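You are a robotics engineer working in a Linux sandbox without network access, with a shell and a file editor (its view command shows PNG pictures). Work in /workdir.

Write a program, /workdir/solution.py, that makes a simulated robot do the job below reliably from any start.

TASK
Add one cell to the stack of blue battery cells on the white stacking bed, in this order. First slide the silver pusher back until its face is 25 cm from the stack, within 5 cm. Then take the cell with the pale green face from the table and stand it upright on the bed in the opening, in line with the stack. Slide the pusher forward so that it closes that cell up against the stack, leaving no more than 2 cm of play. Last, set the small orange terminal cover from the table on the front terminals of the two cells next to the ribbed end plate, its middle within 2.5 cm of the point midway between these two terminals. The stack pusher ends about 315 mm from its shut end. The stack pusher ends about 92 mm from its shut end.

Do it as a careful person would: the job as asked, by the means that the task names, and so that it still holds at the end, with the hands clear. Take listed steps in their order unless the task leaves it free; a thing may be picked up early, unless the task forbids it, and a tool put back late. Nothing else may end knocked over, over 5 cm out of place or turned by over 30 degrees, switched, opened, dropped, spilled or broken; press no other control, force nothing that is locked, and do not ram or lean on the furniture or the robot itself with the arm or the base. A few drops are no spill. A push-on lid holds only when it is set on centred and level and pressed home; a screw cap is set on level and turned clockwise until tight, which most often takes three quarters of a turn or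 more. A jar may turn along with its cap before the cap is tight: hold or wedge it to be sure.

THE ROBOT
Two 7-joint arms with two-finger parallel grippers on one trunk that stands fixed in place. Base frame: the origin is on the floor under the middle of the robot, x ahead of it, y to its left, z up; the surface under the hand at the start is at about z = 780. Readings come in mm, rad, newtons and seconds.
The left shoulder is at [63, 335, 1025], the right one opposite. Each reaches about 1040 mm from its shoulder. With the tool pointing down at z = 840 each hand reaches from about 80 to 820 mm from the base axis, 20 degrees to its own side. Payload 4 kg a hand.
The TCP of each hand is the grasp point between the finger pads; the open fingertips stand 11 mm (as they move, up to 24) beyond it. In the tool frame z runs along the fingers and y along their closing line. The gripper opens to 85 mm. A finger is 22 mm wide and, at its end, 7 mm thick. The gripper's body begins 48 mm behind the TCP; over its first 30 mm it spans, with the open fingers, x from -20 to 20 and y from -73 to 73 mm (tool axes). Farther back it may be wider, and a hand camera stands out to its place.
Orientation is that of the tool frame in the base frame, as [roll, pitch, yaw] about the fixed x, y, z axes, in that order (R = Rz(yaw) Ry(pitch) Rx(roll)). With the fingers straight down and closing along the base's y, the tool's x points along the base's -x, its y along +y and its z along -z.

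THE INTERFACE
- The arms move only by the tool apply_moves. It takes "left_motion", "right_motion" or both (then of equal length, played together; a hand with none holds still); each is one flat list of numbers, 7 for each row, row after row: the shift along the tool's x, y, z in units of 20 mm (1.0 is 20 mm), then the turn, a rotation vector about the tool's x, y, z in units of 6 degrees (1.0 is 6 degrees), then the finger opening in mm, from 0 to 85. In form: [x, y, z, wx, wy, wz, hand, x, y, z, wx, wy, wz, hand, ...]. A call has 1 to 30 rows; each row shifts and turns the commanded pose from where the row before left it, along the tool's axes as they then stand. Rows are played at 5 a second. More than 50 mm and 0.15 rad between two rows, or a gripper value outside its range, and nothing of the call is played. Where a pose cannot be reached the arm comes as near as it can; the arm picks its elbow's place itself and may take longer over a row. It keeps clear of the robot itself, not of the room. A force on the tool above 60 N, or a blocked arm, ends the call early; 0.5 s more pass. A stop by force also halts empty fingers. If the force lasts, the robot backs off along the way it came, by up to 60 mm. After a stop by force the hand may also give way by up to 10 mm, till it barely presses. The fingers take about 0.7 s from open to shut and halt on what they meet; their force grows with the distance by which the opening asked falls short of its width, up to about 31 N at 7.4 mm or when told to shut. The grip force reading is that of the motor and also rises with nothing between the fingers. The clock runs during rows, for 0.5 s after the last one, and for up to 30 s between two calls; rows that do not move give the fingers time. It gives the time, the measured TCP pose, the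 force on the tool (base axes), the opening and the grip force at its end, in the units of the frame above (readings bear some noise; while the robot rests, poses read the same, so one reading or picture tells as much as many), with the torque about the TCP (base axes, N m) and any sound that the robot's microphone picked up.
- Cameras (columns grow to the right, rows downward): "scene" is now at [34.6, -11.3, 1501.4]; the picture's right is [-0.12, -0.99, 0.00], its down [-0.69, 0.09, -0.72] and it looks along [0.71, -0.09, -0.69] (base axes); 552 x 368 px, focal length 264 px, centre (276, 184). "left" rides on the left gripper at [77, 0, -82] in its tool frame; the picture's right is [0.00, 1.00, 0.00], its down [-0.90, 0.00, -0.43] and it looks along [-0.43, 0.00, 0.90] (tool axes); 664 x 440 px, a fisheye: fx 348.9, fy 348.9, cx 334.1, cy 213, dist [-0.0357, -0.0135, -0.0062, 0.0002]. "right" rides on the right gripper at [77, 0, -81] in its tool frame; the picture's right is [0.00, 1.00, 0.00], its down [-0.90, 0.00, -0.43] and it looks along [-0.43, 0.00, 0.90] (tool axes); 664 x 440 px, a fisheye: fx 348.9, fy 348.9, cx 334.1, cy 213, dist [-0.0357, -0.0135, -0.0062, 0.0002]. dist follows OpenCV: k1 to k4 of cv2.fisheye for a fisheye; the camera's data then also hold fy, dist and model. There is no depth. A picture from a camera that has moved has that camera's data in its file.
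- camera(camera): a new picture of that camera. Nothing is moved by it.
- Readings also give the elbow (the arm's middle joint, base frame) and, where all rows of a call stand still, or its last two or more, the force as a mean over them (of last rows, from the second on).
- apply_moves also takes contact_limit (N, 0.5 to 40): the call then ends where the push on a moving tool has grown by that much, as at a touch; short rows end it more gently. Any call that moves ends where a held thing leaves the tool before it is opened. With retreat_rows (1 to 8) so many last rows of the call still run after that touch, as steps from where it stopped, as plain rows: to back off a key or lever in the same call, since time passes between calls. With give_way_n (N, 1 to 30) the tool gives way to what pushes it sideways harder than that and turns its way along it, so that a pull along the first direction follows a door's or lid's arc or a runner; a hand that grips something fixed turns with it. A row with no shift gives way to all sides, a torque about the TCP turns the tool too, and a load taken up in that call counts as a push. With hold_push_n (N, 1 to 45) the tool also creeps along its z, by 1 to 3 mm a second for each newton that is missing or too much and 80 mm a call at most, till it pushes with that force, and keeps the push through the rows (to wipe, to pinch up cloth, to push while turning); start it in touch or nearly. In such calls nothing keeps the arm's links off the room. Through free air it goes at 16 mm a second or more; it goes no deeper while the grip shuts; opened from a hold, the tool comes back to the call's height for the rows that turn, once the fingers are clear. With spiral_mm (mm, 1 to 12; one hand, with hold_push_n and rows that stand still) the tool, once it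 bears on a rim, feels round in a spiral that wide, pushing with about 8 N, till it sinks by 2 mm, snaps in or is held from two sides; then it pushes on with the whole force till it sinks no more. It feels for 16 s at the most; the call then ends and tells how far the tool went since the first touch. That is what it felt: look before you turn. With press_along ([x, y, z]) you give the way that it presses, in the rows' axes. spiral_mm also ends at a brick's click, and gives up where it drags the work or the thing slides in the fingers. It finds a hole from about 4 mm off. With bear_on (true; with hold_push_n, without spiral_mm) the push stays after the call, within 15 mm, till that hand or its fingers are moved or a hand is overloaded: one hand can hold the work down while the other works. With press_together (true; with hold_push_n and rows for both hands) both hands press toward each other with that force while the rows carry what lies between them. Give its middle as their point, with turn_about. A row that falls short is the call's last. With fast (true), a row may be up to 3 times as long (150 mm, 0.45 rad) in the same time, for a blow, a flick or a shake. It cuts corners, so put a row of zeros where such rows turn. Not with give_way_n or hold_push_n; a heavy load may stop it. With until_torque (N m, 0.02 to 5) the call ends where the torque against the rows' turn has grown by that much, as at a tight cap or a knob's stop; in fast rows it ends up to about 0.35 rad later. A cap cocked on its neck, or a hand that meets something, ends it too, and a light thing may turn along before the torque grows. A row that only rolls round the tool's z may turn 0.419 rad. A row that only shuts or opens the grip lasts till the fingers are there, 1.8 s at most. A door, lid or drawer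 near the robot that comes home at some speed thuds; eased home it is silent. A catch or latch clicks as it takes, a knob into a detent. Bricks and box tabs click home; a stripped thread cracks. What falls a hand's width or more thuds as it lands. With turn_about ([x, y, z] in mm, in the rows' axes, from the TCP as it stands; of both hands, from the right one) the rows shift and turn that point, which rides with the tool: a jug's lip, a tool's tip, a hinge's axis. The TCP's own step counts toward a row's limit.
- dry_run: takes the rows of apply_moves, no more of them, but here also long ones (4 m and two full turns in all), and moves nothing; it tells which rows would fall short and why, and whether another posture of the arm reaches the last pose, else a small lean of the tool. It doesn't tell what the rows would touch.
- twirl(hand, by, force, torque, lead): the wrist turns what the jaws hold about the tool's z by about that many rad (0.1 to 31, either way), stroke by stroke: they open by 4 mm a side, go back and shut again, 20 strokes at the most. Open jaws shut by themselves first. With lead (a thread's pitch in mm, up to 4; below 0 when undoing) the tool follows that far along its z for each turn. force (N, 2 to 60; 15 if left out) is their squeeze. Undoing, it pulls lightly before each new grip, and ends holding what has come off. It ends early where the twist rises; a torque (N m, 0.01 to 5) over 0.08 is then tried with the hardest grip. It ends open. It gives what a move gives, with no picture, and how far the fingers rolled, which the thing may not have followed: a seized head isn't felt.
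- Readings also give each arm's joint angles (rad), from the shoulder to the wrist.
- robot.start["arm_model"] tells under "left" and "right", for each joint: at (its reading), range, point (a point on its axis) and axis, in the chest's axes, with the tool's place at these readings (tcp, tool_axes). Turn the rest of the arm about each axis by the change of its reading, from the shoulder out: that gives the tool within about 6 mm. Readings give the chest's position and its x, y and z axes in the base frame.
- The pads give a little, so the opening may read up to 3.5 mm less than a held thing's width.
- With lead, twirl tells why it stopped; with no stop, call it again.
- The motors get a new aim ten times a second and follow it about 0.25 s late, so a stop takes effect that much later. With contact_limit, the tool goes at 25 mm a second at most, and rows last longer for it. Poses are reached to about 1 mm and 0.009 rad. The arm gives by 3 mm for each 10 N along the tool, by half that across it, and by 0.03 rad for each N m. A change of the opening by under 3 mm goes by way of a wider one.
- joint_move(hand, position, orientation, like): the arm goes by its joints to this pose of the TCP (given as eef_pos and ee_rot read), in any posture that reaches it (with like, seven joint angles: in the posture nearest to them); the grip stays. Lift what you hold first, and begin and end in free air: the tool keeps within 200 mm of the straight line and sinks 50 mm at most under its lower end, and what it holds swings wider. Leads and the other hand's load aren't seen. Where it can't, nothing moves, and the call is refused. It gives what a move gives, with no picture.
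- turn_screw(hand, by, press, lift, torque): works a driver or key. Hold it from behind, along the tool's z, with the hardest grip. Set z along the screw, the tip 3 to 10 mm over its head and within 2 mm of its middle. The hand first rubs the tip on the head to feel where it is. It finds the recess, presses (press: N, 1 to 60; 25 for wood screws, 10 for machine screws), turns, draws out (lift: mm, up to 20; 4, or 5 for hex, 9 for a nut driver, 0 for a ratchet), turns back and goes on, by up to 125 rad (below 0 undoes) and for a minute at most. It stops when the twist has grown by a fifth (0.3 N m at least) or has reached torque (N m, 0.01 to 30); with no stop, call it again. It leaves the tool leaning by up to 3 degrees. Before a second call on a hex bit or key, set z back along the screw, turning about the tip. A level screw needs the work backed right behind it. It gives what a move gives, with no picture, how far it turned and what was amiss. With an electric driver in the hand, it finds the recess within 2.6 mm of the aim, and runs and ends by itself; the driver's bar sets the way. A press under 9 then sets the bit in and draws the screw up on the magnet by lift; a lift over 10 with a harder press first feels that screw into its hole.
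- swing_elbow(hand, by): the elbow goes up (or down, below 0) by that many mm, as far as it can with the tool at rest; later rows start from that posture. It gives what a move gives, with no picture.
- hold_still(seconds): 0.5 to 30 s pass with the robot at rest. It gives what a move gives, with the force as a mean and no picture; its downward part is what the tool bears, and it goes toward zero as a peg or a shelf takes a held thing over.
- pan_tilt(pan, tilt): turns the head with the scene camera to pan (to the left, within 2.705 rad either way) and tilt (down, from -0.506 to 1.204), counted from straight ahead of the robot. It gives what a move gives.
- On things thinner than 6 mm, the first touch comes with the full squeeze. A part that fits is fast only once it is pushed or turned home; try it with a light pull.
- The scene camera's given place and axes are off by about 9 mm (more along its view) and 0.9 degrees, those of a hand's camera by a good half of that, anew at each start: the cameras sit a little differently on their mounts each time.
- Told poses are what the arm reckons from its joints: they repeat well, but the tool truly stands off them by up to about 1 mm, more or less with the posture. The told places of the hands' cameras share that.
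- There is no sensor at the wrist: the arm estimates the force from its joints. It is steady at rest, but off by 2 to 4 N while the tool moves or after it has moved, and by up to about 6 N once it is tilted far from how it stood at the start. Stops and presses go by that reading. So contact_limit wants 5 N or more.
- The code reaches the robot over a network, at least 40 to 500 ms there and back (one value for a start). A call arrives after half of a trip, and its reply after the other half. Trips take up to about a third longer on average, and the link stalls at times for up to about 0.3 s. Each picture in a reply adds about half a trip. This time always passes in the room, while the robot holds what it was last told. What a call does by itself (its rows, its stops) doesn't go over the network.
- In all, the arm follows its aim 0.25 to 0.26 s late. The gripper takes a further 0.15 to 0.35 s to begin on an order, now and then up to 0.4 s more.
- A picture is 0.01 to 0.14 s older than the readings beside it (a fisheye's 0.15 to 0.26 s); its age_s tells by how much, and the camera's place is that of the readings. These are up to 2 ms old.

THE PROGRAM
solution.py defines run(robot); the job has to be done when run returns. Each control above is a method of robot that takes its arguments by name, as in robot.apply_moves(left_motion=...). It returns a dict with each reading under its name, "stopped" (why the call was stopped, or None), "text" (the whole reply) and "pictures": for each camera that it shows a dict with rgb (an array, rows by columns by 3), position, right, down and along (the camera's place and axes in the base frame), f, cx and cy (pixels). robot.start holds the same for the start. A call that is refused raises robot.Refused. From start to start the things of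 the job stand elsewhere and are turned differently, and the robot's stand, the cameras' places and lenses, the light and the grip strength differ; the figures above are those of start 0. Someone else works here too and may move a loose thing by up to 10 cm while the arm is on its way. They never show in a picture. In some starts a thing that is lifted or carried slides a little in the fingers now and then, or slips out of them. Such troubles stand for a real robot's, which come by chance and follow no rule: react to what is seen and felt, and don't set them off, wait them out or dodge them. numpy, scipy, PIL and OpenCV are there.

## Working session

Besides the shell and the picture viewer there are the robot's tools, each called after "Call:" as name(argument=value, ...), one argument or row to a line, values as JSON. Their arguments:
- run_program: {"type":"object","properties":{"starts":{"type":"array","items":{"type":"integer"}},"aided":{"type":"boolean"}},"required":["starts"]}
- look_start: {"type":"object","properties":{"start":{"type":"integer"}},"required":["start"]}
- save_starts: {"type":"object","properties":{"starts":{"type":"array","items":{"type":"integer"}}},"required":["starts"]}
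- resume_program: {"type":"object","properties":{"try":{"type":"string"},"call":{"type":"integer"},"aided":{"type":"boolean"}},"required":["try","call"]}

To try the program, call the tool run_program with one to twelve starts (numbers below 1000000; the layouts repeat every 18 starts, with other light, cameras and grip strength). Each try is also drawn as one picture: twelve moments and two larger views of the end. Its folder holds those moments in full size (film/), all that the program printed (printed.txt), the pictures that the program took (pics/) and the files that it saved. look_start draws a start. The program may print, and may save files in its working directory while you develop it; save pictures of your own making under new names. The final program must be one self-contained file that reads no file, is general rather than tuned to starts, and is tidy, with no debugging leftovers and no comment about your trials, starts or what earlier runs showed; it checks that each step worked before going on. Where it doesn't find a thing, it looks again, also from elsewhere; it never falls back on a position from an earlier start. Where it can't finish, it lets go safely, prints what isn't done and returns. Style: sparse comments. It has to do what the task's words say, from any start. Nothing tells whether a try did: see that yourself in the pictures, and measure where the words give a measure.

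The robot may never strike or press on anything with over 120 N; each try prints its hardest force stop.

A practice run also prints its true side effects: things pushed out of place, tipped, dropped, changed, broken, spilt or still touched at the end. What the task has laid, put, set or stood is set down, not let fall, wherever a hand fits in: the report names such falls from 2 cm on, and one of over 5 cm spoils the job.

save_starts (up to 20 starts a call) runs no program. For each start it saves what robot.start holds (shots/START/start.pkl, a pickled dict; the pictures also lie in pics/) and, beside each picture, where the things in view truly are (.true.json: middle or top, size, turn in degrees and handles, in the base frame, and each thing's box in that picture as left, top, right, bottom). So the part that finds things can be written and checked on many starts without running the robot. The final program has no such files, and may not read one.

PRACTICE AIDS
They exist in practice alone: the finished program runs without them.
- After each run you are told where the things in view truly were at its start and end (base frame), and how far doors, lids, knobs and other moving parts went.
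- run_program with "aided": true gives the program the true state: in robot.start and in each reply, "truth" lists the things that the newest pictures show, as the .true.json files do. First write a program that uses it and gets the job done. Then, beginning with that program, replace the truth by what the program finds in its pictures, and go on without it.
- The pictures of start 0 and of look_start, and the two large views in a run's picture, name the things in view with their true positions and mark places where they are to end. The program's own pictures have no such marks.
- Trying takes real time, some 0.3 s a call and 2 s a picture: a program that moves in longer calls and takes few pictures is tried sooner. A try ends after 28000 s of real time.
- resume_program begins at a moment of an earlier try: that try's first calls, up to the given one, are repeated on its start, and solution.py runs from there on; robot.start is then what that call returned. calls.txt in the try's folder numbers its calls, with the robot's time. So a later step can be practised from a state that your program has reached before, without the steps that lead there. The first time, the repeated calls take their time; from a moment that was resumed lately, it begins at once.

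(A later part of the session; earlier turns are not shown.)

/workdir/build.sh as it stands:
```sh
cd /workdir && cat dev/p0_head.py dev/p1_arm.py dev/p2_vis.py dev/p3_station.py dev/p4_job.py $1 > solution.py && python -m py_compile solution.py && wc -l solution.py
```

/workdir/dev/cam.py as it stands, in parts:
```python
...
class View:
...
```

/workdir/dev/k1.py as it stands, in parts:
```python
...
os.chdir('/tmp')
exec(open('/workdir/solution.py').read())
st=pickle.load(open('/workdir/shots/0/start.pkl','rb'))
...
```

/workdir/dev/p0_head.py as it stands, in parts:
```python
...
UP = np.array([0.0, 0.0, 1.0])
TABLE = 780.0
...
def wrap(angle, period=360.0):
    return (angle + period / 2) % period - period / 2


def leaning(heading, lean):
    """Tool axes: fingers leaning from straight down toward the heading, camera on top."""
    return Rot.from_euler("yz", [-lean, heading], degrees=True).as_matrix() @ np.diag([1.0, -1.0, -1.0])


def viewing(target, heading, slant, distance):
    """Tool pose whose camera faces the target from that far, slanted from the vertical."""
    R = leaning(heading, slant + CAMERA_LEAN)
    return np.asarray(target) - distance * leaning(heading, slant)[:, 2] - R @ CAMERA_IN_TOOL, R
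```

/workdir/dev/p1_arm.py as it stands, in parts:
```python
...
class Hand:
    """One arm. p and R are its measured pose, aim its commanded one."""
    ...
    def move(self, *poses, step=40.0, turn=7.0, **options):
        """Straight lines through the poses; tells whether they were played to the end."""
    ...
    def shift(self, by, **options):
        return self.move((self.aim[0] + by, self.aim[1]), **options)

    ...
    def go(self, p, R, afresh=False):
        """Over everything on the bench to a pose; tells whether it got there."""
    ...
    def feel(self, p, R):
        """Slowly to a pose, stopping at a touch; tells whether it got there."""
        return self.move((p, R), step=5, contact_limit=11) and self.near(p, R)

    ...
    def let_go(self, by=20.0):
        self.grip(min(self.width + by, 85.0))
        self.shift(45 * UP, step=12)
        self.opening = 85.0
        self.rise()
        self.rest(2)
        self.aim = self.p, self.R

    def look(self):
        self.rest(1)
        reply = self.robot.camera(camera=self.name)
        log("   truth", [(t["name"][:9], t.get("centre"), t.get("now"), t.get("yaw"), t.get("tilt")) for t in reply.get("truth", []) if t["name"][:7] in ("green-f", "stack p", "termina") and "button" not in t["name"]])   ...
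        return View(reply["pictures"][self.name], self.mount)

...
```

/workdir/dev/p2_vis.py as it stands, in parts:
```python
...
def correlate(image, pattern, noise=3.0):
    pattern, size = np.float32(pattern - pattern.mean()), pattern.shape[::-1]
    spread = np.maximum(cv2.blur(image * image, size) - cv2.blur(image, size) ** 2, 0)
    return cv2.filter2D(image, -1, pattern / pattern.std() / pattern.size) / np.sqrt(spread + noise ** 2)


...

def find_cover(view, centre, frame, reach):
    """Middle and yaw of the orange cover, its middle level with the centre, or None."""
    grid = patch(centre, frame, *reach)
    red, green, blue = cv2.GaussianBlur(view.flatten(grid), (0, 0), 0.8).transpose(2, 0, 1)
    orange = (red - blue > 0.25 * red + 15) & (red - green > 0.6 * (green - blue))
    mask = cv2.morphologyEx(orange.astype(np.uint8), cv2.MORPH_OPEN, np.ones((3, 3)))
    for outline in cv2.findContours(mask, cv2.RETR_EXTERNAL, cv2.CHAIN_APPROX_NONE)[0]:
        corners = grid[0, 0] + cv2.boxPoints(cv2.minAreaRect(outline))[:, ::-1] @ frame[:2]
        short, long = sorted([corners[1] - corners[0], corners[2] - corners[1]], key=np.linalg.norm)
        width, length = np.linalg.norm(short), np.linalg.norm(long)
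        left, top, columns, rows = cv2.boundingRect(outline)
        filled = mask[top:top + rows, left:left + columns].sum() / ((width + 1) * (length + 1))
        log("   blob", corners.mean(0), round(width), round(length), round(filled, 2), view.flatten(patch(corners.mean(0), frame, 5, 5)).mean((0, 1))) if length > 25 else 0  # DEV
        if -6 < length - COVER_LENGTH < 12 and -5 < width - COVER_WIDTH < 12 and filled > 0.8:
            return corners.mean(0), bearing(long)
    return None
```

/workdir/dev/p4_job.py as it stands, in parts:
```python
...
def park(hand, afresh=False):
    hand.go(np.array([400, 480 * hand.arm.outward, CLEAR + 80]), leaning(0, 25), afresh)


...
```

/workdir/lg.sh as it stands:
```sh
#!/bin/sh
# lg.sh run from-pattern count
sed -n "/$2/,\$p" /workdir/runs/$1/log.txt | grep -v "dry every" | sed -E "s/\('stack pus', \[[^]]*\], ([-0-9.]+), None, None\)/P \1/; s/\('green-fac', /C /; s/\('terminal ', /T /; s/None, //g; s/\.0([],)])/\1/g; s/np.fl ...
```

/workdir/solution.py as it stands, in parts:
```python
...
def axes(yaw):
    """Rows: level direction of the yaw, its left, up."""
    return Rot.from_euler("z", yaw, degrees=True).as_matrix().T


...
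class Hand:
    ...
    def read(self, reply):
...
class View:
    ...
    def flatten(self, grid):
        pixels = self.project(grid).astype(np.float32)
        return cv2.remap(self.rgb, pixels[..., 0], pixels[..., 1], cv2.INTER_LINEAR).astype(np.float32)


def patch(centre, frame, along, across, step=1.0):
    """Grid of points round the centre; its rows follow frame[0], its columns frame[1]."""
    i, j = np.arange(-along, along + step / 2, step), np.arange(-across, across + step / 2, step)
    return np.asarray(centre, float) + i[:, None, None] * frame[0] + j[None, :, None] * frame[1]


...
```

View /tmp/m.png

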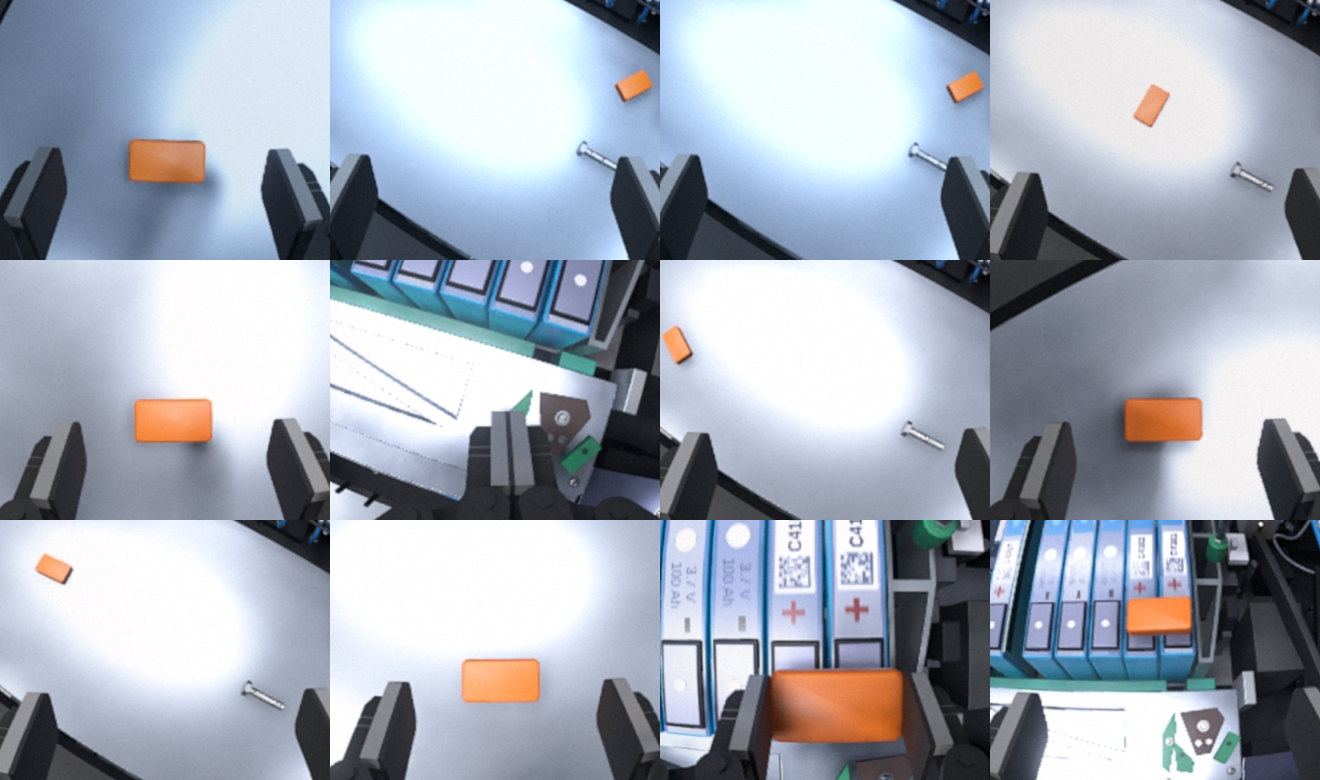

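View /tmp/m2.png

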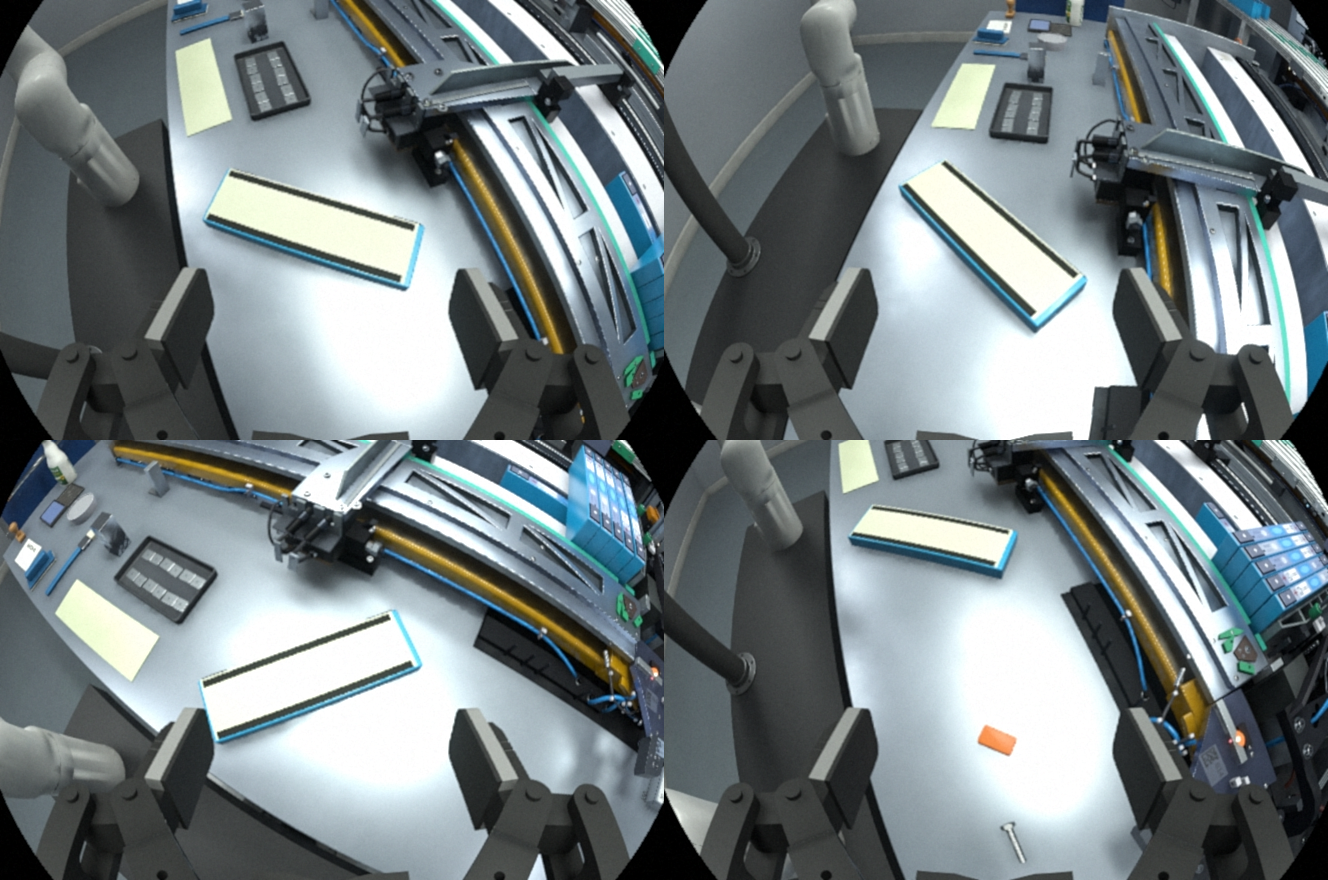

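```bash
cd /workdir; cat dev/cam.py | head -40; cat > dev/l1.py <<'E'
import os,sys,json,time
os.chdir('/tmp'); exec(open('/workdir/solution.py').read())
from PIL import Image
def load(f):
    d=json.load(open(f[:-4]+'.json')); d['rgb']=np.array(Image.open(f).convert('RGB')); return d
ims=[]
for n in (102,106,112):
    d=load(f'/workdir/runs/013_start5/pics/{n}_right.png'); 
    if n==102: print({k:v for k,v in d.items() if k!='rgb'})
    d.setdefault('f',d.get('fx')); 
    v=View(d,np.zeros(6))
    ims.append(v.flatten(patch([380,104,806],axes(-39),170,70,0.5)).transpose(1,0,2))
Image.fromarray(np.vstack(ims).astype(np.uint8)).save('/tmp/m.png')
E
python dev/l1.py
```

```text
import json, numpy as np, cv2
from PIL import Image, ImageDraw

def load(path):
    d=json.load(open(path[:-4]+'.json'))
    d={k:(np.array(v) if isinstance(v,list) else v) for k,v in d.items()}
    d['rgb']=np.array(Image.open(path).convert('RGB'))
    return d

class View:
    def __init__(s,pic):
        s.rgb=pic['rgb']; s.p=np.array(pic['position'],float)
        s.R=np.array([pic['right'],pic['down'],pic['along']],float)
        s.f=np.array([pic['f'],pic.get('fy',pic['f'])]); s.c=np.array([pic['cx'],pic['cy']])
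        s.k=pic['dist'] if pic.get('model')=='fisheye' else None
    def project(s,P):
        v=(np.asarray(P,float)-s.p)@s.R.T
        if s.k is None: return v[...,:2]/v[...,2:]*s.f+s.c
        r=np.hypot(v[...,0],v[...,1])+1e-9; t=np.arctan2(r,v[...,2]); k=s.k;t2=t*t
        td=t*(1+t2*(k[0]+t2*(k[1]+t2*(k[2]+t2*k[3]))))
        return v[...,:2]*(td/r)[...,None]*s.f+s.c
    def ray(s,uv):
        m=(np.asarray(uv,float)-s.c)/s.f
        if s.k is None: v=np.concatenate([m,np.ones(m.shape[:-1]+(1,))],-1)
        else:
            td=np.hypot(m[...,0],m[...,1])+1e-9;t=td.copy();k=s.k
            for _ in range(12):
                t2=t*t;t=td/(1+t2*(k[0]+t2*(k[1]+t2*(k[2]+t2*k[3]))))
            v=np.concatenate([m*(np.sin(t)/td)[...,None],np.cos(t)[...,None]],-1)
        v=v@s.R
        return v/np.linalg.norm(v,axis=-1,keepdims=True)
    def on(s,uv,z,ax=2):
        d=s.ray(uv); return s.p+d*((z-s.p[ax])/d[...,ax])[...,None]
def tri(obs):
    A=np.zeros((3,3));b=np.zeros(3)
    for v,uv in obs:
        d=v.ray(np.array(uv,float));M=np.eye(3)-np.outer(d,d);A+=M;b+=M@v.p
    P=np.linalg.solve(A,b)
    return P.round(1),[np.round(v.project(P)-uv,1).tolist() for v,uv in obs]
def ortho(v,o,a,b,na,nb):
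{'position': [345.3, -79.6, 1237.0], 'right': [0.9387, -0.3447, -0.0033], 'down': [-0.313, -0.8485, -0.4265], 'along': [0.1442, 0.4014, -0.9044], 'f': 348.9, 'cx': 334.1, 'cy': 213.0, 'fy': 348.9, 'dist': [-0.0357, -0.0135, -0.0062, 0.0002], 'model': 'fisheye', 'age_s': 0.238}
```

View /tmp/m.png

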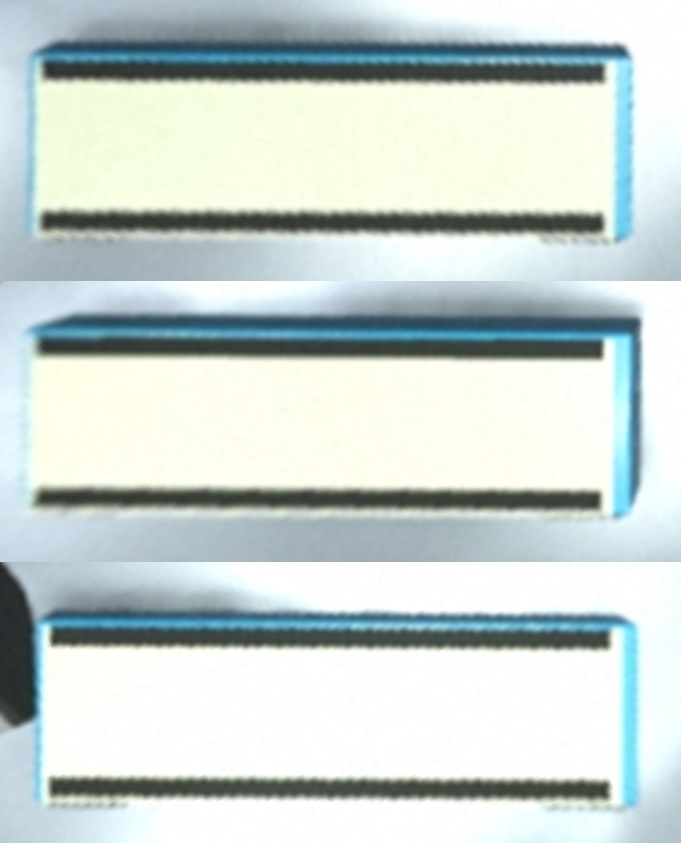

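```bash
cd /workdir; python - <<'E'
p=open('dev/p2_vis.py').read()
p=p.replace('''def find_cover(''','''def find_lying_cell(view, centre, reach):
    """Middle and yaw of the upper face of a cell on its side, or None. It is blue, or pale with two black stripes."""
    u, v = np.abs(np.mgrid[-164:165:2, -62:63:2])
    faces = -1.0 * ((u <= 150) & (v <= 46)), -1.0 * ((u <= 140) & (np.abs(v - 37.5) < 5))
    best, found = 0.6, None
    for yaw in range(0, 180, 2):
        grid = patch(centre, axes(yaw), reach + 164, reach + 62, step=2)
        red = view.flatten(grid)[..., 0]
        score = np.max([correlate(red, face, 15) for face in faces], 0)[82:-82, 31:-31]
        if score.max() > best:
            best, found = score.max(), (grid[82:-82, 31:-31].reshape(-1, 3)[score.argmax()], yaw)
    log("   lying", best, found)  # DEV
    return found


def find_cover(''')
open('dev/p2_vis.py','w').write(p)
E
sh build.sh; cat > dev/l2.py <<'E'
import os,sys,json,time,glob
os.chdir('/tmp'); exec(open('/workdir/solution.py').read().replace('best, found = 0.6, None','best, found = 0.3, None'))
log=lambda *a:print(*a)
from PIL import Image
def load(f):
    d=json.load(open(f[:-4]+'.json')); d['rgb']=np.array(Image.open(f).convert('RGB')); return d
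for f in sys.argv[1:]:
    t=time.time(); print(f[-24:],end=''); find_lying_cell(View(load('/workdir/'+f),np.zeros(6)),np.array([400,80,806.]),200)
print(time.time()-t)
E
python dev/l2.py runs/013_start5/pics/{083,092,102,106,112,117,121,127,132,136,145}_right.png runs/013_start11/pics/{189,215}_right.png
```

```text
796 solution.py
tart5/pics/083_right.png   lying 0.4027024 (array([510.9,  34.5, 806. ]), 42)
tart5/pics/092_right.png   lying 0.36550367 (array([ 232., -118.,  806.]), 90)
tart5/pics/102_right.png   lying 0.637275 (array([374.6, 112.5, 806. ]), 142)
tart5/pics/106_right.png   lying 0.5906378 (array([371.8, 112.2, 806. ]), 142)
tart5/pics/112_right.png   lying 0.6670477 (array([393.2, 100.5, 806. ]), 142)
tart5/pics/117_right.png   lying 0.59166175 (array([ 584.9, -126.6,  806. ]), 88)
tart5/pics/121_right.png   lying 0.57822996 (array([579.3, 229.8, 806. ]), 88)
tart5/pics/127_right.png   lying 0.5495697 (array([ 585.6, -133.5,  806. ]), 86)
tart5/pics/132_right.png   lying 0.61980367 (array([357.6, 123.2, 806. ]), 142)
tart5/pics/136_right.png   lying 0.46758792 (array([522.5,  20.4, 806. ]), 4)
tart5/pics/145_right.png   lying 0.55287844 (array([ 585.6, -133.5,  806. ]), 86)
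art11/pics/189_right.png   lying 0.5865299 (array([ 578., -120.,  806.]), 90)
art11/pics/215_right.png   lying 0.5829008 (array([ 578., -120.,  806.]), 90)
1.466628074645996
```

```bash
cd /workdir; python - <<'E'
p=open('dev/p2_vis.py').read()
a=p.index("def find_lying_cell"); b=p.index("def find_cover(")
p=p[:a]+'''def find_lying_cell(view, centre, reach):
    """Middle and yaw of the upper face of a cell on its side, or None. It is blue, or pale with two black stripes."""
    points, yaws = [], []
    for yaw in range(0, 180, 2):
        grid = patch(centre, axes(yaw), reach + 150, reach + 50, step=2)
        red, _, blue = cv2.blur(view.flatten(grid), (1, 5)).transpose(2, 0, 1)
        line, face = cv2.dilate(red, np.ones((131, 1))), np.ones((131, 25))
        striped = np.maximum(np.roll(line, 19, 1), np.roll(line, -19, 1)) < 0.6 * cv2.erode(red, face)
        plain = cv2.erode((blue - red) / (blue + 30), np.ones((139, 39))) > 0.3
        hits = grid[(striped | plain) & (np.linalg.norm(grid - centre, axis=2) < reach)]
        points, yaws = points + list(hits), yaws + [yaw] * len(hits)
    log("   lying", len(points), *((np.mean(points, 0), np.std(points, 0), sorted(set(yaws))) if points else ()))  # DEV
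    if len(points) < 4 or np.std(points, 0).max() > 15:
        return None
    return np.mean(points, 0), np.degrees(np.angle(np.exp(2j * np.radians(yaws)).sum())) / 2


'''+p[b:]
open('dev/p2_vis.py','w').write(p)
E
sh build.sh; python dev/l2.py runs/013_start5/pics/{083,092,102,106,112,117,121,127,132,136,145}_right.png runs/013_start11/pics/{189,215}_right.png
cat > dev/t_lie.py <<'E'


def true_cell(hand):
    hand.go(*viewing([400, 80, 800], 70, 25, 400))
    t = [t for t in hand.robot.camera(camera=hand.name)["truth"] if t["name"].startswith("green")][0]
    log("TRUE", t)
    return np.array(t["centre"]), t["yaw"]


def together(hands, shifts, **options):
    motion = {}
    for hand in hands:
        p, R = hand.aim
        rows = list(hand.rows([(p + by, R) for by in shifts], 10, 7))
        motion[hand.name + "_motion"], hand.aim = sum((r for r, _ in rows), []), rows[-1][1]
    reply = hands[0].robot.apply_moves(**motion, **options)
    log(reply["text"][:300])
    for hand in hands:
        hand.read(reply)


def run(robot):
    left, right = Hand(robot, "left"), Hand(robot, "right")
    for _ in range(4):
        c, yaw = true_cell(right)
        way = axes(wrap(yaw - 90, 180) + 90)[0]
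        moves = [(c + s * 115 * way, np.array([390, c[1] + s * 115, c[2]])) for s in (1, -1)]
        a, b = max(moves, key=lambda m: np.linalg.norm(m[0] - m[1]))
        if np.linalg.norm(a - b) < 30:
            break
        R = leaning(70, 15)
        right.opening = 0.0
        assert right.go(a + 60 * UP, R, afresh=True)
        right.move((a + 20 * UP, R), step=3, contact_limit=20)
        right.shift(b - a, step=8)
        right.shift(30 * UP, step=10)
        right.opening = 85.0
    c, yaw = true_cell(right)
    yaw = wrap(yaw - 90, 180) + 90
    way, side = axes(yaw)[0], -axes(yaw)[1]
    c[2] = TABLE
    for hand, s in ((left, 1), (right, -1)):
        hand.opening = 0.0
        p = c + s * (150 + 23 + 12) * way + 32 * side + 30 * UP
        assert hand.go(p, leaning(yaw + 90 + 90 * s, 35), afresh=True)
    for hand, s in ((left, 1), (right, -1)):
        hand.shift(-s * 12 * way, step=3, contact_limit=5)
    together((left, right), [0 * UP] * 5, hold_push_n=20, press_together=True)
    right.look()
    arc = [Rot.from_rotvec(np.cross(side, UP) * np.radians(a)).apply(80 * side + 16 * UP) - (80 * side + 16 * UP) for a in range(5, 91, 5)]
    together((left, right), arc[:9], hold_push_n=20, press_together=True)
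    right.look()
    together((left, right), [a - arc[8] for a in arc[9:]], hold_push_n=20, press_together=True)
    right.look()
    for hand, s in ((left, 1), (right, -1)):
        hand.shift(s * 20 * way, step=5)
    park(left)
    true_cell(right)
E
sh build.sh dev/t_lie.py
```

```text
798 solution.py
tart5/pics/083_right.png   lying 0
tart5/pics/092_right.png   lying 0
tart5/pics/102_right.png   lying 44 [375.1 112.2 806. ] [4.6 3.8 0. ] [140, 142]
tart5/pics/106_right.png   lying 40 [371.8 112.  806. ] [4.5 3.9 0. ] [140, 142]
tart5/pics/112_right.png   lying 37 [379.2 111.4 806. ] [4.2 3.3 0. ] [140, 142]
tart5/pics/117_right.png   lying 44 [375.5 117.1 806. ] [4.2 3.7 0. ] [140, 142]
tart5/pics/121_right.png   lying 35 [372.1 117.8 806. ] [4.7 3.8 0. ] [140, 142]
tart5/pics/127_right.png   lying 44 [379.6 116.3 806. ] [4.2 3.7 0. ] [140, 142]
tart5/pics/132_right.png   lying 39 [373.8 110.7 806. ] [3.7 3.3 0. ] [140, 142]
tart5/pics/136_right.png   lying 0
tart5/pics/145_right.png   lying 0
art11/pics/189_right.png   lying 0
art11/pics/215_right.png   lying 0
1.1944291591644287
856 solution.py
```

Call:
resume_program(
  try="013_start5",
  call=80,
  aided=true,
)

```text
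start 5: the program crashed; ended at 227 s after 53 calls; force stops 0; side effects: belt cell padded tipped; picture: runs/014_start5/film.png
truly, at the start (base frame, mm): stack pusher middle [738.0, 31.0, 899.0], slid to -80.0 (shut 90.0, open -500.0); green-faced battery cell middle [348.0, 60.0, 827.0], turned -40.0 degrees; stacking bed middle [891.0, 257.0, 872.0], turned -90.0 degrees; terminal cover middle [372.0, -265.0, 786.0], turned 136.0 degrees; first two front terminals top [776.0, -271.0, 973.0], turned -90.0 degrees; busbar middle [423.0, 363.0, 787.0], turned -91.0 degrees; busbar middle [375.0, 363.0, 787.0], turned -87.0 degrees; bolt middle [345.0, -400.0, 789.0], turned -90.0 degrees; busbar middle [423.0, 419.0, 787.0], turned -94.0 degrees
truly, at the end (base frame, mm): stack pusher middle [738.0, 164.0, 899.0], slid to -212.7 (shut 90.0, open -500.0); green-faced battery cell middle [318.0, 116.0, 793.0], turned -39.0 degrees; stacking bed middle [891.0, 257.0, 872.0], turned -90.0 degrees; terminal cover middle [372.0, -265.0, 786.0], turned 136.0 degrees; first two front terminals top [776.0, -271.0, 973.0], turned -90.0 degrees; busbar middle [375.0, 363.0, 787.0], turned -87.0 degrees; busbar middle [375.0, 419.0, 787.0], turned -93.0 degrees; mica board middle [265.0, 490.0, 781.0], turned -88.0 degrees; busbar middle [423.0, 363.0, 787.0], turned -91.0 degrees; busbar tray middle [400.0, 420.0, 790.0], turned -90.0 degrees; busbar middle [423.0, 419.0, 787.0], turned -94.0 degrees; busbar middle [375.0, 475.0, 787.0], turned -94.0 degrees; bolt middle [345.0, -400.0, 789.0], turned -90.0 degrees; busbar middle [423.0, 475.0, 787.0], turned -89.0 degrees
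truly, parts that move: stack pusher slides from 90 (shut) to -500 (open) mm: -80 at the start, -212.7 to -80 on the way, -212.7 at the end; hold-down clamp slides from 0 (shut) to 10 (open) mm: -0 at the start, -0 to -0 on the way, -0 at the end
Traceback (most recent call last):
  File "solution.py", line 843, in run
    assert hand.go(p, leaning(yaw + 90 + 90 * s, 35), afresh=True)
           ~~~~~~~^^^^^^^^^^^^^^^^^^^^^^^^^^^^^^^^^^^^^^^^^^^^^^^^
AssertionError
```

```bash
cd /workdir; ./lg.sh 014_start5 "go" 100 | cut -c1-220 | head -45
```

```text
 go right [ 346.9 -65.8 1051.3] 70 50
 . right 114.8 [ 347.1 -66.5 1051.3] off [ 0.2 -0.7 0. ] F [-2.1 -0.5 -0.9] w 85.3 [-0.1 -0.1 -0.3 2.3 -1.2 0.8 1.9] 
TRUE {'name': 'green-faced battery cell', 'centre': [380, 104, 793], 'size': [300, 26, 95], 'yaw': -39, 'tilt': 90, 'foot_top_z': [780, 806]}
 go right [290.6 176.4 853. ] 70 15
 . right 116.5 [ 347. -65.7 1089.5] off [ 0.1 0.1 -0.5] F [-2.7 0.4 -0.3] w 0.0 [-0.1 -0.2 -0.3 2.2 -1.1 0.9 1.7] 
 . right 122.2 [ 290.6 176. 1090. ] off [-0. -0.4 0. ] F [-1.1 -0.5 -1.4] w 0.0 [ 1. 0.4 -0.1 1.2 0. 1.2 0.1] 
 . right 124.1 [290.9 176.7 935.4] off [0.3 0.3 0.4] F [-1.3 -0.9 -1.4] w 0.0 [ 1. 0.5 -0.1 1.6 0.1 0.8 0. ] 
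 . right 128.1 [291. 177.2 852.8] off [ 0.4 0.8 -0.2] F [-0.5 -1.1 0.8] w 0.0 [ 1. 0.6 -0.1 1.7 0.1 0.6 0. ] 
 . right 131.2 [291.3 177.7 832.1] off [0. 0. 0.] F [-1.2 -0.2 0.1] w 0.0 [ 1. 0.7 -0.1 1.7 0.1 0.5 0. ] stopped in row 13 (right hand): the force on the tool changed by as mu
 . right 134.6 [390. 220.4 831.3] off [-0.7 0.1 -0.8] F [-1.5 -0.2 -1.6] w 0.0 [ 0.9 0.8 -0.2 1.4 0.1 0.7 0.1] 
 . right 135.8 [390.1 220.5 861.7] off [-0.6 0.2 -0.4] F [-0.7 0.6 -0.9] w 0.0 [ 0.9 0.8 -0.2 1.3 0.1 0.8 0.1] 
 go right [ 346.9 -65.8 1051.3] 70 50
 . right 137.6 [ 390.4 220.1 1090.1] off [-0.3 -0.2 0.1] F [-1.5 -1. -1.9] w 85.3 [ 0.9 0.6 -0.2 0.9 0.1 1.4 0.2] 
 . right 140.9 [ 346.5 -65.9 1052.2] off [-0.4 -0.1 0.9] F [-3.6 -0.1 -1.8] w 85.3 [ 0.3 -0.1 0.1 2.3 -1.2 0.8 1.9] 
TRUE {'name': 'green-faced battery cell', 'centre': [318, 116, 793], 'size': [300, 26, 95], 'yaw': -39, 'tilt': 90, 'foot_top_z': [780, 806]}
 go right [228.6 188.4 853. ] 70 15
 . right 142.3 [ 346. -65.4 1090.7] off [-0.9 0.4 0.7] F [-1.7 -1.2 -0.3] w 0.0 [ 0.2 -0.2 -0. 2.2 -1.1 0.9 1.7] 
 . right 148.2 [ 228.5 188.3 1089.8] off [-0.1 -0.1 -0.2] F [-0.9 -1.2 -0.4] w 0.0 [ 1.2 0.4 -0.1 1.3 0. 1.2 -0.1] 
 . right 150.1 [228.6 188.5 935.1] off [-0. 0.1 0.1] F [ 0.4 0.2 -0.2] w 0.0 [ 1.2 0.5 -0.1 1.6 0.1 0.8 -0.1] 
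 . right 154.1 [229.4 189.1 852.7] off [ 0.8 0.7 -0.3] F [-1.2 0.3 -1.9] w 0.0 [ 1.2 0.6 -0.1 1.7 0.1 0.5 -0.1] 
 . right 157.2 [229.7 189.7 832. ] off [0. 0. 0.] F [-2.3 -0.8 -0.4] w 0.0 [ 1.2 0.6 -0.1 1.7 0.1 0.5 -0.1] stopped in row 13 (right hand): the force on the tool changed by as
 . right 162.1 [390. 232.3 833.1] off [-1.1 -0. 1.1] F [-1.7 -1.1 -0.2] w 0.0 [ 0.9 0.8 -0.2 1.3 0.1 0.7 0.1] 
 . right 163.3 [390.2 232.5 863.9] off [-0.9 0.2 1.9] F [ 0.5 0.6 -1.8] w 0.0 [ 0.9 0.8 -0.2 1.3 0.1 0.8 0.1] 
 go right [ 346.9 -65.8 1051.3] 70 50
 . right 165.1 [ 388.4 232.3 1092. ] off [-2.7 -0. 2. ] F [-0.9 0.3 -1.4] w 85.3 [ 0.9 0.7 -0.2 0.8 0.1 1.4 0.2] 
 . right 168.4 [ 344.4 -65.7 1052.2] off [-2.5 0.1 0.9] F [-2.1 0.1 1. ] w 85.3 [ 0.3 -0.1 0.1 2.3 -1.2 0.8 1.9] 
TRUE {'name': 'green-faced battery cell', 'centre': [318, 116, 793], 'size': [300, 26, 95], 'yaw': -39, 'tilt': 90, 'foot_top_z': [780, 806]}
 go right [228.6 188.4 853. ] 70 15
 . right 169.8 [ 343.5 -65.8 1091.1] off [-3.4 -0. 1.1] F [-3. -1.8 -2. ] w 0.0 [ 0.3 -0.2 0. 2.2 -1.1 0.8 1.7] 
 . right 175.8 [ 229.1 188.2 1089.6] off [ 0.5 -0.2 -0.4] F [-1.2 -1.4 0.3] w 0.0 [ 1.2 0.4 -0.1 1.3 0. 1.2 -0.1] 
 . right 177.6 [228.6 187.7 935.1] off [-0. -0.7 0.1] F [-1.1 0.3 -0.7] w 0.0 [ 1.2 0.5 -0.1 1.6 0.1 0.8 -0.1] 
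 . right 181.6 [229.3 189.7 852.6] off [ 0.7 1.3 -0.4] F [-1.6 0.4 -0.5] w 0.0 [ 1.2 0.6 -0.1 1.7 0.1 0.5 -0.1] 
 . right 184.7 [229. 190. 832.1] off [0. 0. 0.] F [-0.3 -0.4 0.7] w 0.0 [ 1.2 0.6 -0.1 1.7 0.1 0.5 -0.1] stopped in row 12 (right hand): the force on the tool changed by as mu
 . right 189.4 [390.7 232.8 831.2] off [ 0.3 0.2 -0.9] F [-1.7 0.1 -0.6] w 0.0 [ 0.9 0.8 -0.1 1.3 0.1 0.7 0.2] 
 . right 190.6 [390. 232.8 862.1] off [-0.4 0.2 0. ] F [ 1.3 -0.7 -0.3] w 0.0 [ 0.9 0.8 -0.1 1.3 0.1 0.8 0.2] 
 go right [ 346.9 -65.8 1051.3] 70 50
 . right 192.4 [ 389.4 233.1 1089.2] off [-1. 0.5 -0.8] F [-1.1 -1.1 -1.6] w 85.3 [ 1. 0.7 -0.2 0.8 0.1 1.4 0.2] 
 . right 195.7 [ 346.3 -66. 1050.6] off [-0.6 -0.2 -0.7] F [-2.5 -0.6 -1. ] w 85.3 [ 0.3 -0.1 0.1 2.3 -1.2 0.8 1.9] 
TRUE {'name': 'green-faced battery cell', 'centre': [318, 116, 793], 'size': [300, 26, 95], 'yaw': -39, 'tilt': 90, 'foot_top_z': [780, 806]}
 go right [228.6 188.4 853. ] 70 15
 . right 197.1 [ 347. -65.7 1089. ] off [ 0.1 0.1 -1. ] F [-2.3 -0.2 -1.3] w 0.0 [ 0.2 -0.2 0. 2.2 -1.1 0.8 1.7] 
 . right 203.1 [ 228.5 188.7 1090.2] off [-0.1 0.3 0.2] F [-0.8 -0.4 -1.1] w 0.0 [ 1.2 0.4 -0.1 1.3 0. 1.2 -0.1] 
 . right 204.9 [228.8 188. 935. ] off [ 0.2 -0.4 0. ] F [-1.3 0.7 -0.1] w 0.0 [ 1.2 0.5 -0.1 1.6 0.1 0.8 -0.1] 
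 . right 208.9 [229.3 189.2 852.3] off [ 0.7 0.8 -0.7] F [-1.7 0. 0.6] w 0.0 [ 1.2 0.6 -0.1 1.7 0.1 0.5 -0.1] 
 . right 212.0 [229.8 189.3 832. ] off [0. 0. 0.] F [-1.8 -1.2 -0.1] w 0.0 [ 1.2 0.6 -0.1 1.7 0.1 0.5 -0.1] stopped in row 13 (right hand): the force on the tool changed by as
```

```bash
cd /workdir; python - <<'E'
p=open('dev/t_lie.py').read()
p=p.replace('''        right.move((a + 20 * UP, R), step=3, contact_limit=20)
        right.shift(b - a, step=8)
        right.shift(30 * UP, step=10)
''','''        right.feel(a + 25 * UP, R)
        right.move(*[right.aim] * 4, (right.aim[0] + b - a, R), step=8, hold_push_n=22)
        right.let_go()
''')
open('dev/t_lie.py','w').write(p)
E
sh build.sh dev/t_lie.py
```

```text
856 solution.py
```

Call:
resume_program(
  try="013_start5",
  call=80,
  aided=true,
)

```text
start 5: the program crashed; ended at 216 s after 56 calls; force stops 0; side effects: belt cell padded tipped; busbar is still touched; picture: runs/015_start5/film.png
truly, at the start (base frame, mm): stack pusher middle [738.0, 31.0, 899.0], slid to -80.0 (shut 90.0, open -500.0); green-faced battery cell middle [348.0, 60.0, 827.0], turned -40.0 degrees; stacking bed middle [891.0, 257.0, 872.0], turned -90.0 degrees; terminal cover middle [372.0, -265.0, 786.0], turned 136.0 degrees; first two front terminals top [776.0, -271.0, 973.0], turned -90.0 degrees; busbar middle [423.0, 363.0, 787.0], turned -91.0 degrees; busbar middle [375.0, 363.0, 787.0], turned -87.0 degrees; bolt middle [345.0, -400.0, 789.0], turned -90.0 degrees; busbar middle [423.0, 419.0, 787.0], turned -94.0 degrees
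truly, at the end (base frame, mm): stack pusher middle [738.0, 164.0, 899.0], slid to -212.7 (shut 90.0, open -500.0); green-faced battery cell middle [390.0, 174.0, 793.0], turned -79.0 degrees; stacking bed middle [891.0, 257.0, 872.0], turned -90.0 degrees; terminal cover middle [372.0, -265.0, 786.0], turned 136.0 degrees; first two front terminals top [776.0, -271.0, 973.0], turned -90.0 degrees; busbar middle [376.0, 368.0, 787.0], turned -87.0 degrees; busbar middle [423.0, 368.0, 787.0], turned -90.0 degrees; busbar middle [375.0, 424.0, 787.0], turned -92.0 degrees; busbar tray middle [400.0, 425.0, 790.0], turned -90.0 degrees; busbar middle [423.0, 424.0, 787.0], turned -94.0 degrees; busbar middle [375.0, 480.0, 787.0], turned -94.0 degrees; busbar middle [423.0, 480.0, 787.0], turned -89.0 degrees; mica board middle [265.0, 490.0, 781.0], turned -88.0 degrees; height gauge block middle [410.0, 580.0, 825.0], turned -85.0 degrees; paste brush middle [330.0, 700.0, 785.0], turned -2.0 degrees; bolt middle [345.0, -400.0, 789.0], turned -90.0 degrees
truly, parts that move: stack pusher slides from 90 (shut) to -500 (open) mm: -80 at the start, -212.7 to -80 on the way, -212.7 at the end
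Traceback (most recent call last):
  File "solution.py", line 843, in run
    assert hand.go(p, leaning(yaw + 90 + 90 * s, 35), afresh=True)
           ~~~~~~~^^^^^^^^^^^^^^^^^^^^^^^^^^^^^^^^^^^^^^^^^^^^^^^^
AssertionError
```

```bash
cd /workdir; ./lg.sh 015_start5 "go" 200 | cut -c1-220 | grep -n "TRUE\|truth" ;  ./lg.sh 015_start5 "go left" 200 | cut -c1-200 | head -70
```

```text
3:TRUE {'name': 'green-faced battery cell', 'centre': [380, 104, 793], 'size': [300, 26, 95], 'yaw': -39, 'tilt': 90, 'foot_top_z': [780, 806]}
18:TRUE {'name': 'green-faced battery cell', 'centre': [380, 158, 793], 'size': [300, 26, 95], 'yaw': -59, 'tilt': 90, 'foot_top_z': [780, 806]}
33:TRUE {'name': 'green-faced battery cell', 'centre': [419, 172, 793], 'size': [300, 26, 95], 'yaw': -72, 'tilt': 90, 'foot_top_z': [780, 806]}
48:TRUE {'name': 'green-faced battery cell', 'centre': [390, 174, 793], 'size': [300, 26, 95], 'yaw': -79, 'tilt': 90, 'foot_top_z': [780, 806]}
52:TRUE {'name': 'green-faced battery cell', 'centre': [390, 174, 793], 'size': [300, 26, 95], 'yaw': -79, 'tilt': 90, 'foot_top_z': [780, 806]}
 go left [386.1 361.7 810. ] -79 35
 . left 207.3 [ 386.2 362.1 1090.2] off [0.1 0.4 0.2] F [0.4 2.2 1.3] w 84.7 [ 1.4 -0.5 1.6 1.8 -0.1 1.3 1.6] 
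 . left 210.2 [386. 361.8 935.1] off [-0.1 0.1 0.1] F [-0.8 -0.7 2.9] w 0.0 [ 1.6 -0.7 1.9 2.1 0.1 0.9 1.6] 
 . left 216.1 [385.7 362.2 812.7] off [0. 0. 0.] F [-0.4 0.6 3.8] w 0.0 [ 1.8 -0.9 2.2 2.2 0.3 0.6 1.6] stopped in row 25 (left hand): the force on the tool changed by as much
```

```bash
cd /workdir; sed -i 's/np.array(\[390, c\[1\] + s \* 115, c\[2\]\])/np.array([390, 50 + s * 115, c[2]])/; s/range(4):$/range(6):/; s/np.linalg.norm(a - b) < 30/np.linalg.norm(a - b) < 40/' dev/t_lie.py; sh build.sh dev/t_lie.py
```

```text
856 solution.py
```

Call:
resume_program(
  try="013_start5",
  call=80,
  aided=true,
)

```text
start 5: the program ran to its end; ended at 284 s after 95 calls; force stops 0; side effects: green-faced battery cell was let fall 5 cm into its place; picture: runs/016_start5/film.png
truly, at the start (base frame, mm): stack pusher middle [738.0, 31.0, 899.0], slid to -80.0 (shut 90.0, open -500.0); green-faced battery cell middle [348.0, 60.0, 827.0], turned -40.0 degrees; stacking bed middle [891.0, 257.0, 872.0], turned -90.0 degrees; terminal cover middle [372.0, -265.0, 786.0], turned 136.0 degrees; first two front terminals top [776.0, -271.0, 973.0], turned -90.0 degrees; busbar middle [423.0, 363.0, 787.0], turned -91.0 degrees; busbar middle [375.0, 363.0, 787.0], turned -87.0 degrees; bolt middle [345.0, -400.0, 789.0], turned -90.0 degrees; busbar middle [423.0, 419.0, 787.0], turned -94.0 degrees
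truly, at the end (base frame, mm): stack pusher middle [738.0, 164.0, 899.0], slid to -212.7 (shut 90.0, open -500.0); green-faced battery cell middle [341.0, 58.0, 827.0], turned -82.0 degrees; stacking bed middle [891.0, 257.0, 872.0], turned -90.0 degrees; terminal cover middle [372.0, -265.0, 786.0], turned 136.0 degrees; first two front terminals top [776.0, -271.0, 973.0], turned -90.0 degrees; height gauge block middle [410.0, 580.0, 825.0], turned -85.0 degrees; busbar middle [423.0, 475.0, 787.0], turned -89.0 degrees; busbar middle [375.0, 475.0, 787.0], turned -94.0 degrees; busbar middle [423.0, 419.0, 787.0], turned -94.0 degrees; busbar middle [375.0, 419.0, 787.0], turned -93.0 degrees; busbar tray middle [400.0, 420.0, 790.0], turned -90.0 degrees; busbar middle [423.0, 363.0, 787.0], turned -91.0 degrees; busbar middle [375.0, 363.0, 787.0], turned -87.0 degrees; mica board middle [265.0, 490.0, 781.0], turned -88.0 degrees; bolt middle [345.0, -400.0, 789.0], turned -90.0 degrees
truly, parts that move: stack pusher slides from 90 (shut) to -500 (open) mm: -80 at the start, -212.7 to -80 on the way, -212.7 at the end; middle cupboard left door turns from 0 (shut) to 110 (open) degrees: 0 at the start, 0 to 0 on the way, 0 at the end
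```

```bash
cd /workdir; ./lg.sh 016_start5 "go" 200 | cut -c1-220 | grep -n "TRUE" ;  ./lg.sh 016_start5 "go left" 200 | cut -c1-200 | head -70
```

```text
3:TRUE {'name': 'green-faced battery cell', 'centre': [380, 104, 793], 'size': [300, 26, 95], 'yaw': -39, 'tilt': 90, 'foot_top_z': [780, 806]}
17:TRUE {'name': 'green-faced battery cell', 'centre': [318, 116, 793], 'size': [300, 26, 95], 'yaw': -39, 'tilt': 90, 'foot_top_z': [780, 806]}
32:TRUE {'name': 'green-faced battery cell', 'centre': [449, 86, 793], 'size': [300, 26, 95], 'yaw': -52, 'tilt': 90, 'foot_top_z': [780, 806]}
47:TRUE {'name': 'green-faced battery cell', 'centre': [379, 56, 793], 'size': [300, 26, 95], 'yaw': -74, 'tilt': 90, 'foot_top_z': [780, 806]}
62:TRUE {'name': 'green-faced battery cell', 'centre': [402, 60, 793], 'size': [300, 26, 95], 'yaw': -82, 'tilt': 90, 'foot_top_z': [780, 806]}
66:TRUE {'name': 'green-faced battery cell', 'centre': [402, 60, 793], 'size': [300, 26, 95], 'yaw': -82, 'tilt': 90, 'foot_top_z': [780, 806]}
125:TRUE {'name': 'green-faced battery cell', 'centre': [341, 58, 827], 'size': [300, 26, 95], 'yaw': -82, 'tilt': 0, 'foot_top_z': [780, 875]}
 go left [407.9 247.7 810. ] -82 35
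 . left 239.6 [ 407.8 247.5 1090.2] off [-0.1 -0.2 0.2] F [2.1 0.6 0.5] w 84.7 [ 1.7 -0.5 1.5 1.8 -0.2 1.2 1.4] 
 . left 242.4 [407.7 247.8 935.4] off [-0.2 0.1 0.4] F [ 1. -0.2 0.9] w 0.0 [ 1.9 -0.6 1.9 2.1 0. 0.7 1.4] 
 . left 248.0 [407.3 248.5 810. ] off [-0.6 0.8 0. ] F [ 2.4 -0.6 2.2] w 0.0 [ 2.2 -0.9 2.2 2.3 0.2 0.4 1.5] 
 go right [ 459.4 -118.7 810. ] 98 35
 . right 249.4 [ 347.9 -65.8 1090.6] off [ 1. -0. 0.6] F [-3.6 -1.6 0.6] w 0.0 [ 0.2 -0.2 0. 2.2 -1.1 0.9 1.7] 
 . right 252.0 [ 459.7 -119. 1089.7] off [ 0.3 -0.3 -0.3] F [-1.3 -1. -0.9] w 0.0 [-0.2 0.3 -0.4 1.5 -0.5 1.3 1.7] 
 . right 253.9 [ 459.9 -119. 935.3] off [ 0.5 -0.3 0.3] F [-1.4 -1.4 -0.7] w 0.0 [-0.2 0.5 -0.4 1.8 -0.5 0.9 1.9] 
 . right 259.4 [ 459.9 -119.1 809.8] off [ 0.5 -0.4 -0.2] F [-3.9 -1. -1. ] w 0.0 [-0.2 0.8 -0.4 1.9 -0.6 0.6 2.1] 
 . left 261.0 [409.9 236.5 809.9] off [ 0.3 0.7 -0.1] F [-0.2 0.5 1.7] w 0.0 [ 2.2 -0.9 2.2 2.3 0.2 0.3 1.4] 
 . right 262.6 [ 457.4 -107.1 809.6] off [-0.4 -0.2 -0.4] F [-3.1 -2.1 -0.9] w 0.0 [-0.2 0.8 -0.4 1.9 -0.6 0.6 2.1] 
clock: 264.2
left_eef_pos: [411.2, 234.3, 810.1]
left_ee_rot: [3.14, -0.595, -1.421]
left_ft_force: [-3.2, 21.1, 1.9]
left_mean force: [-2.49, 17.09, 2.04]
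left_wrist_torque: [0.4, 0.35, -0.08]
left_grip_width: 0.0
left_grasp_force: 11.5
left_joint angles: [2.213, -0.866, 2.208, 2.255, 0.209, 0.318,
 . left 264.2 [411.2 234.3 810.1] off [ 1.6 -1.5 0.1] F [-3.2 21.1 1.9] w 0.0 [ 2.2 -0.9 2.2 2.3 0.2 0.3 1.4] 
 . right 264.2 [ 459. -106.8 809.9] off [ 1.2 0.1 -0.1] F [ -3. -20. 0.8] w 0.0 [-0.2 0.8 -0.4 1.9 -0.6 0.6 2.1] 
 . right 265.0 [ 459. -106.8 809.9] off [ 1.2 0.1 -0.1] F [ -3.1 -20.3 0.7] w 0.0 [-0.2 0.8 -0.4 1.9 -0.6 0.6 2.1] 
 truth [P -212.7, C [403, 59, 793], -82, 90), T [372, -265, 786], 136, 0)]
clock: 267.5
left_eef_pos: [377.4, 228.2, 860.7]
left_ee_rot: [-3.142, -0.593, -1.421]
left_ft_force: [-2.3, 18.1, -5.3]
left_wrist_torque: [0.63, 0.09, -0.03]
left_grip_width: 0.0
left_grasp_force: 10.9
left_joint angles: [2.073, -0.735, 2.021, 2.334, 0.143, 0.394, 1.379]
left_elbow: [206.9, 566.1,
 . left 267.5 [377.4 228.2 860.7] off [ 2.2 -2.7 -1.2] F [-2.3 18.1 -5.3] w 0.0 [ 2.1 -0.7 2. 2.3 0.1 0.4 1.4] 
 . right 267.5 [ 427.9 -112.4 859.2] off [ 4.5 -0.7 -2.7] F [ 2.6 -20.8 -6.9] w 0.0 [-0.2 0.6 -0.4 2. -0.6 0.6 2. ] 
 . right 268.3 [ 427.9 -112.4 859.1] off [ 4.5 -0.7 -2.8] F [ 2.4 -20.8 -6.2] w 0.0 [-0.2 0.6 -0.4 2. -0.6 0.6 2. ] 
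 truth [P -212.7, C [381, 54, 821], -82, 48), T [372, -265, 786], 136, 0)]
clock: 270.8
left_eef_pos: [315.7, 219.3, 874.3]
left_ee_rot: [-3.141, -0.601, -1.426]
left_ft_force: [-2.6, 18, 4.8]
left_wrist_torque: [0.66, 0.16, 0.09]
left_grip_width: 0.0
left_grasp_force: 11.4
left_joint angles: [1.927, -0.67, 1.874, 2.503, 0.112, 0.34, 1.367]
left_elbow: [162.1, 566.1, 135
 . left 270.8 [315.7 219.3 874.3] off [ 1.2 -3.1 0.3] F [-2.6 18. 4.8] w 0.0 [ 1.9 -0.7 1.9 2.5 0.1 0.3 1.4] 
 . right 270.8 [ 366.3 -121.7 873.6] off [ 3.6 -1.5 -0.4] F [ 0.5 -22.2 0. ] w 0.0 [-0.3 0.5 -0.5 2.2 -0.7 0.6 2.1] 
 . right 271.6 [ 366.3 -121.7 873.6] off [ 3.6 -1.5 -0.4] F [ 0.5 -22.1 0.3] w 0.0 [-0.3 0.5 -0.5 2.2 -0.7 0.6 2.1] 
 truth [P -212.7, C [343, 49, 828], -82, 4), T [372, -265, 786], 136, 0)]
 . left 273.1 [312.9 232.6 874. ] off [ 1.1 -9.6 0. ] F [-0.5 -0.6 1.1] w 0.0 [ 1.9 -0.7 1.9 2.5 0.1 0.4 1.4] 
 . right 274.4 [ 364.8 -131. 873.4] off [-0.7 9. -0.6] F [-1.5 -0.5 -1.8] w 0.0 [-0.3 0.5 -0.5 2.2 -0.7 0.6 2.1] 
 go left [ 400. 480. 1170.] 0 25
 . left 276.4 [ 312.4 232.9 1089.9] off [ 0.6 -9.3 -0.1] F [2. 1.4 1.2] w 0.0 [ 1.3 -0.5 1. 2. -0.1 1.1 1.2] 
 . left 279.9 [ 401.5 471.5 1169.9] off [ 1.5 -8.5 -0.1] F [-0.6 1.9 -1.3] w 0.0 [ 0.4 -0.3 0.8 1.7 0. 1.2 0.3] 
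 go right [ 346.9 -65.8 1051.3] 70 50
 . right 281.7 [ 363.8 -131.1 1089.7] off [-1.7 8.9 -0.3] F [-1.3 -0.3 -2.4] w 0.0 [-0.4 0.1 -0.5 1.8 -0.6 1.3 1.8] 
 . right 283.7 [ 345.2 -56.4 1050.9] off [-1.7 9.4 -0.4] F [-3.4 -1.4 -2.2] w 0.0 [-0.4 -0.1 -0.5 2.3 -1.2 0.8 1.9] 
TRUE {'name': 'green-faced battery cell', 'centre': [341, 58, 827], 'size': [300, 26, 95], 'yaw': -82, 'tilt': 0, 'foot_top_z': [780, 875]}
```

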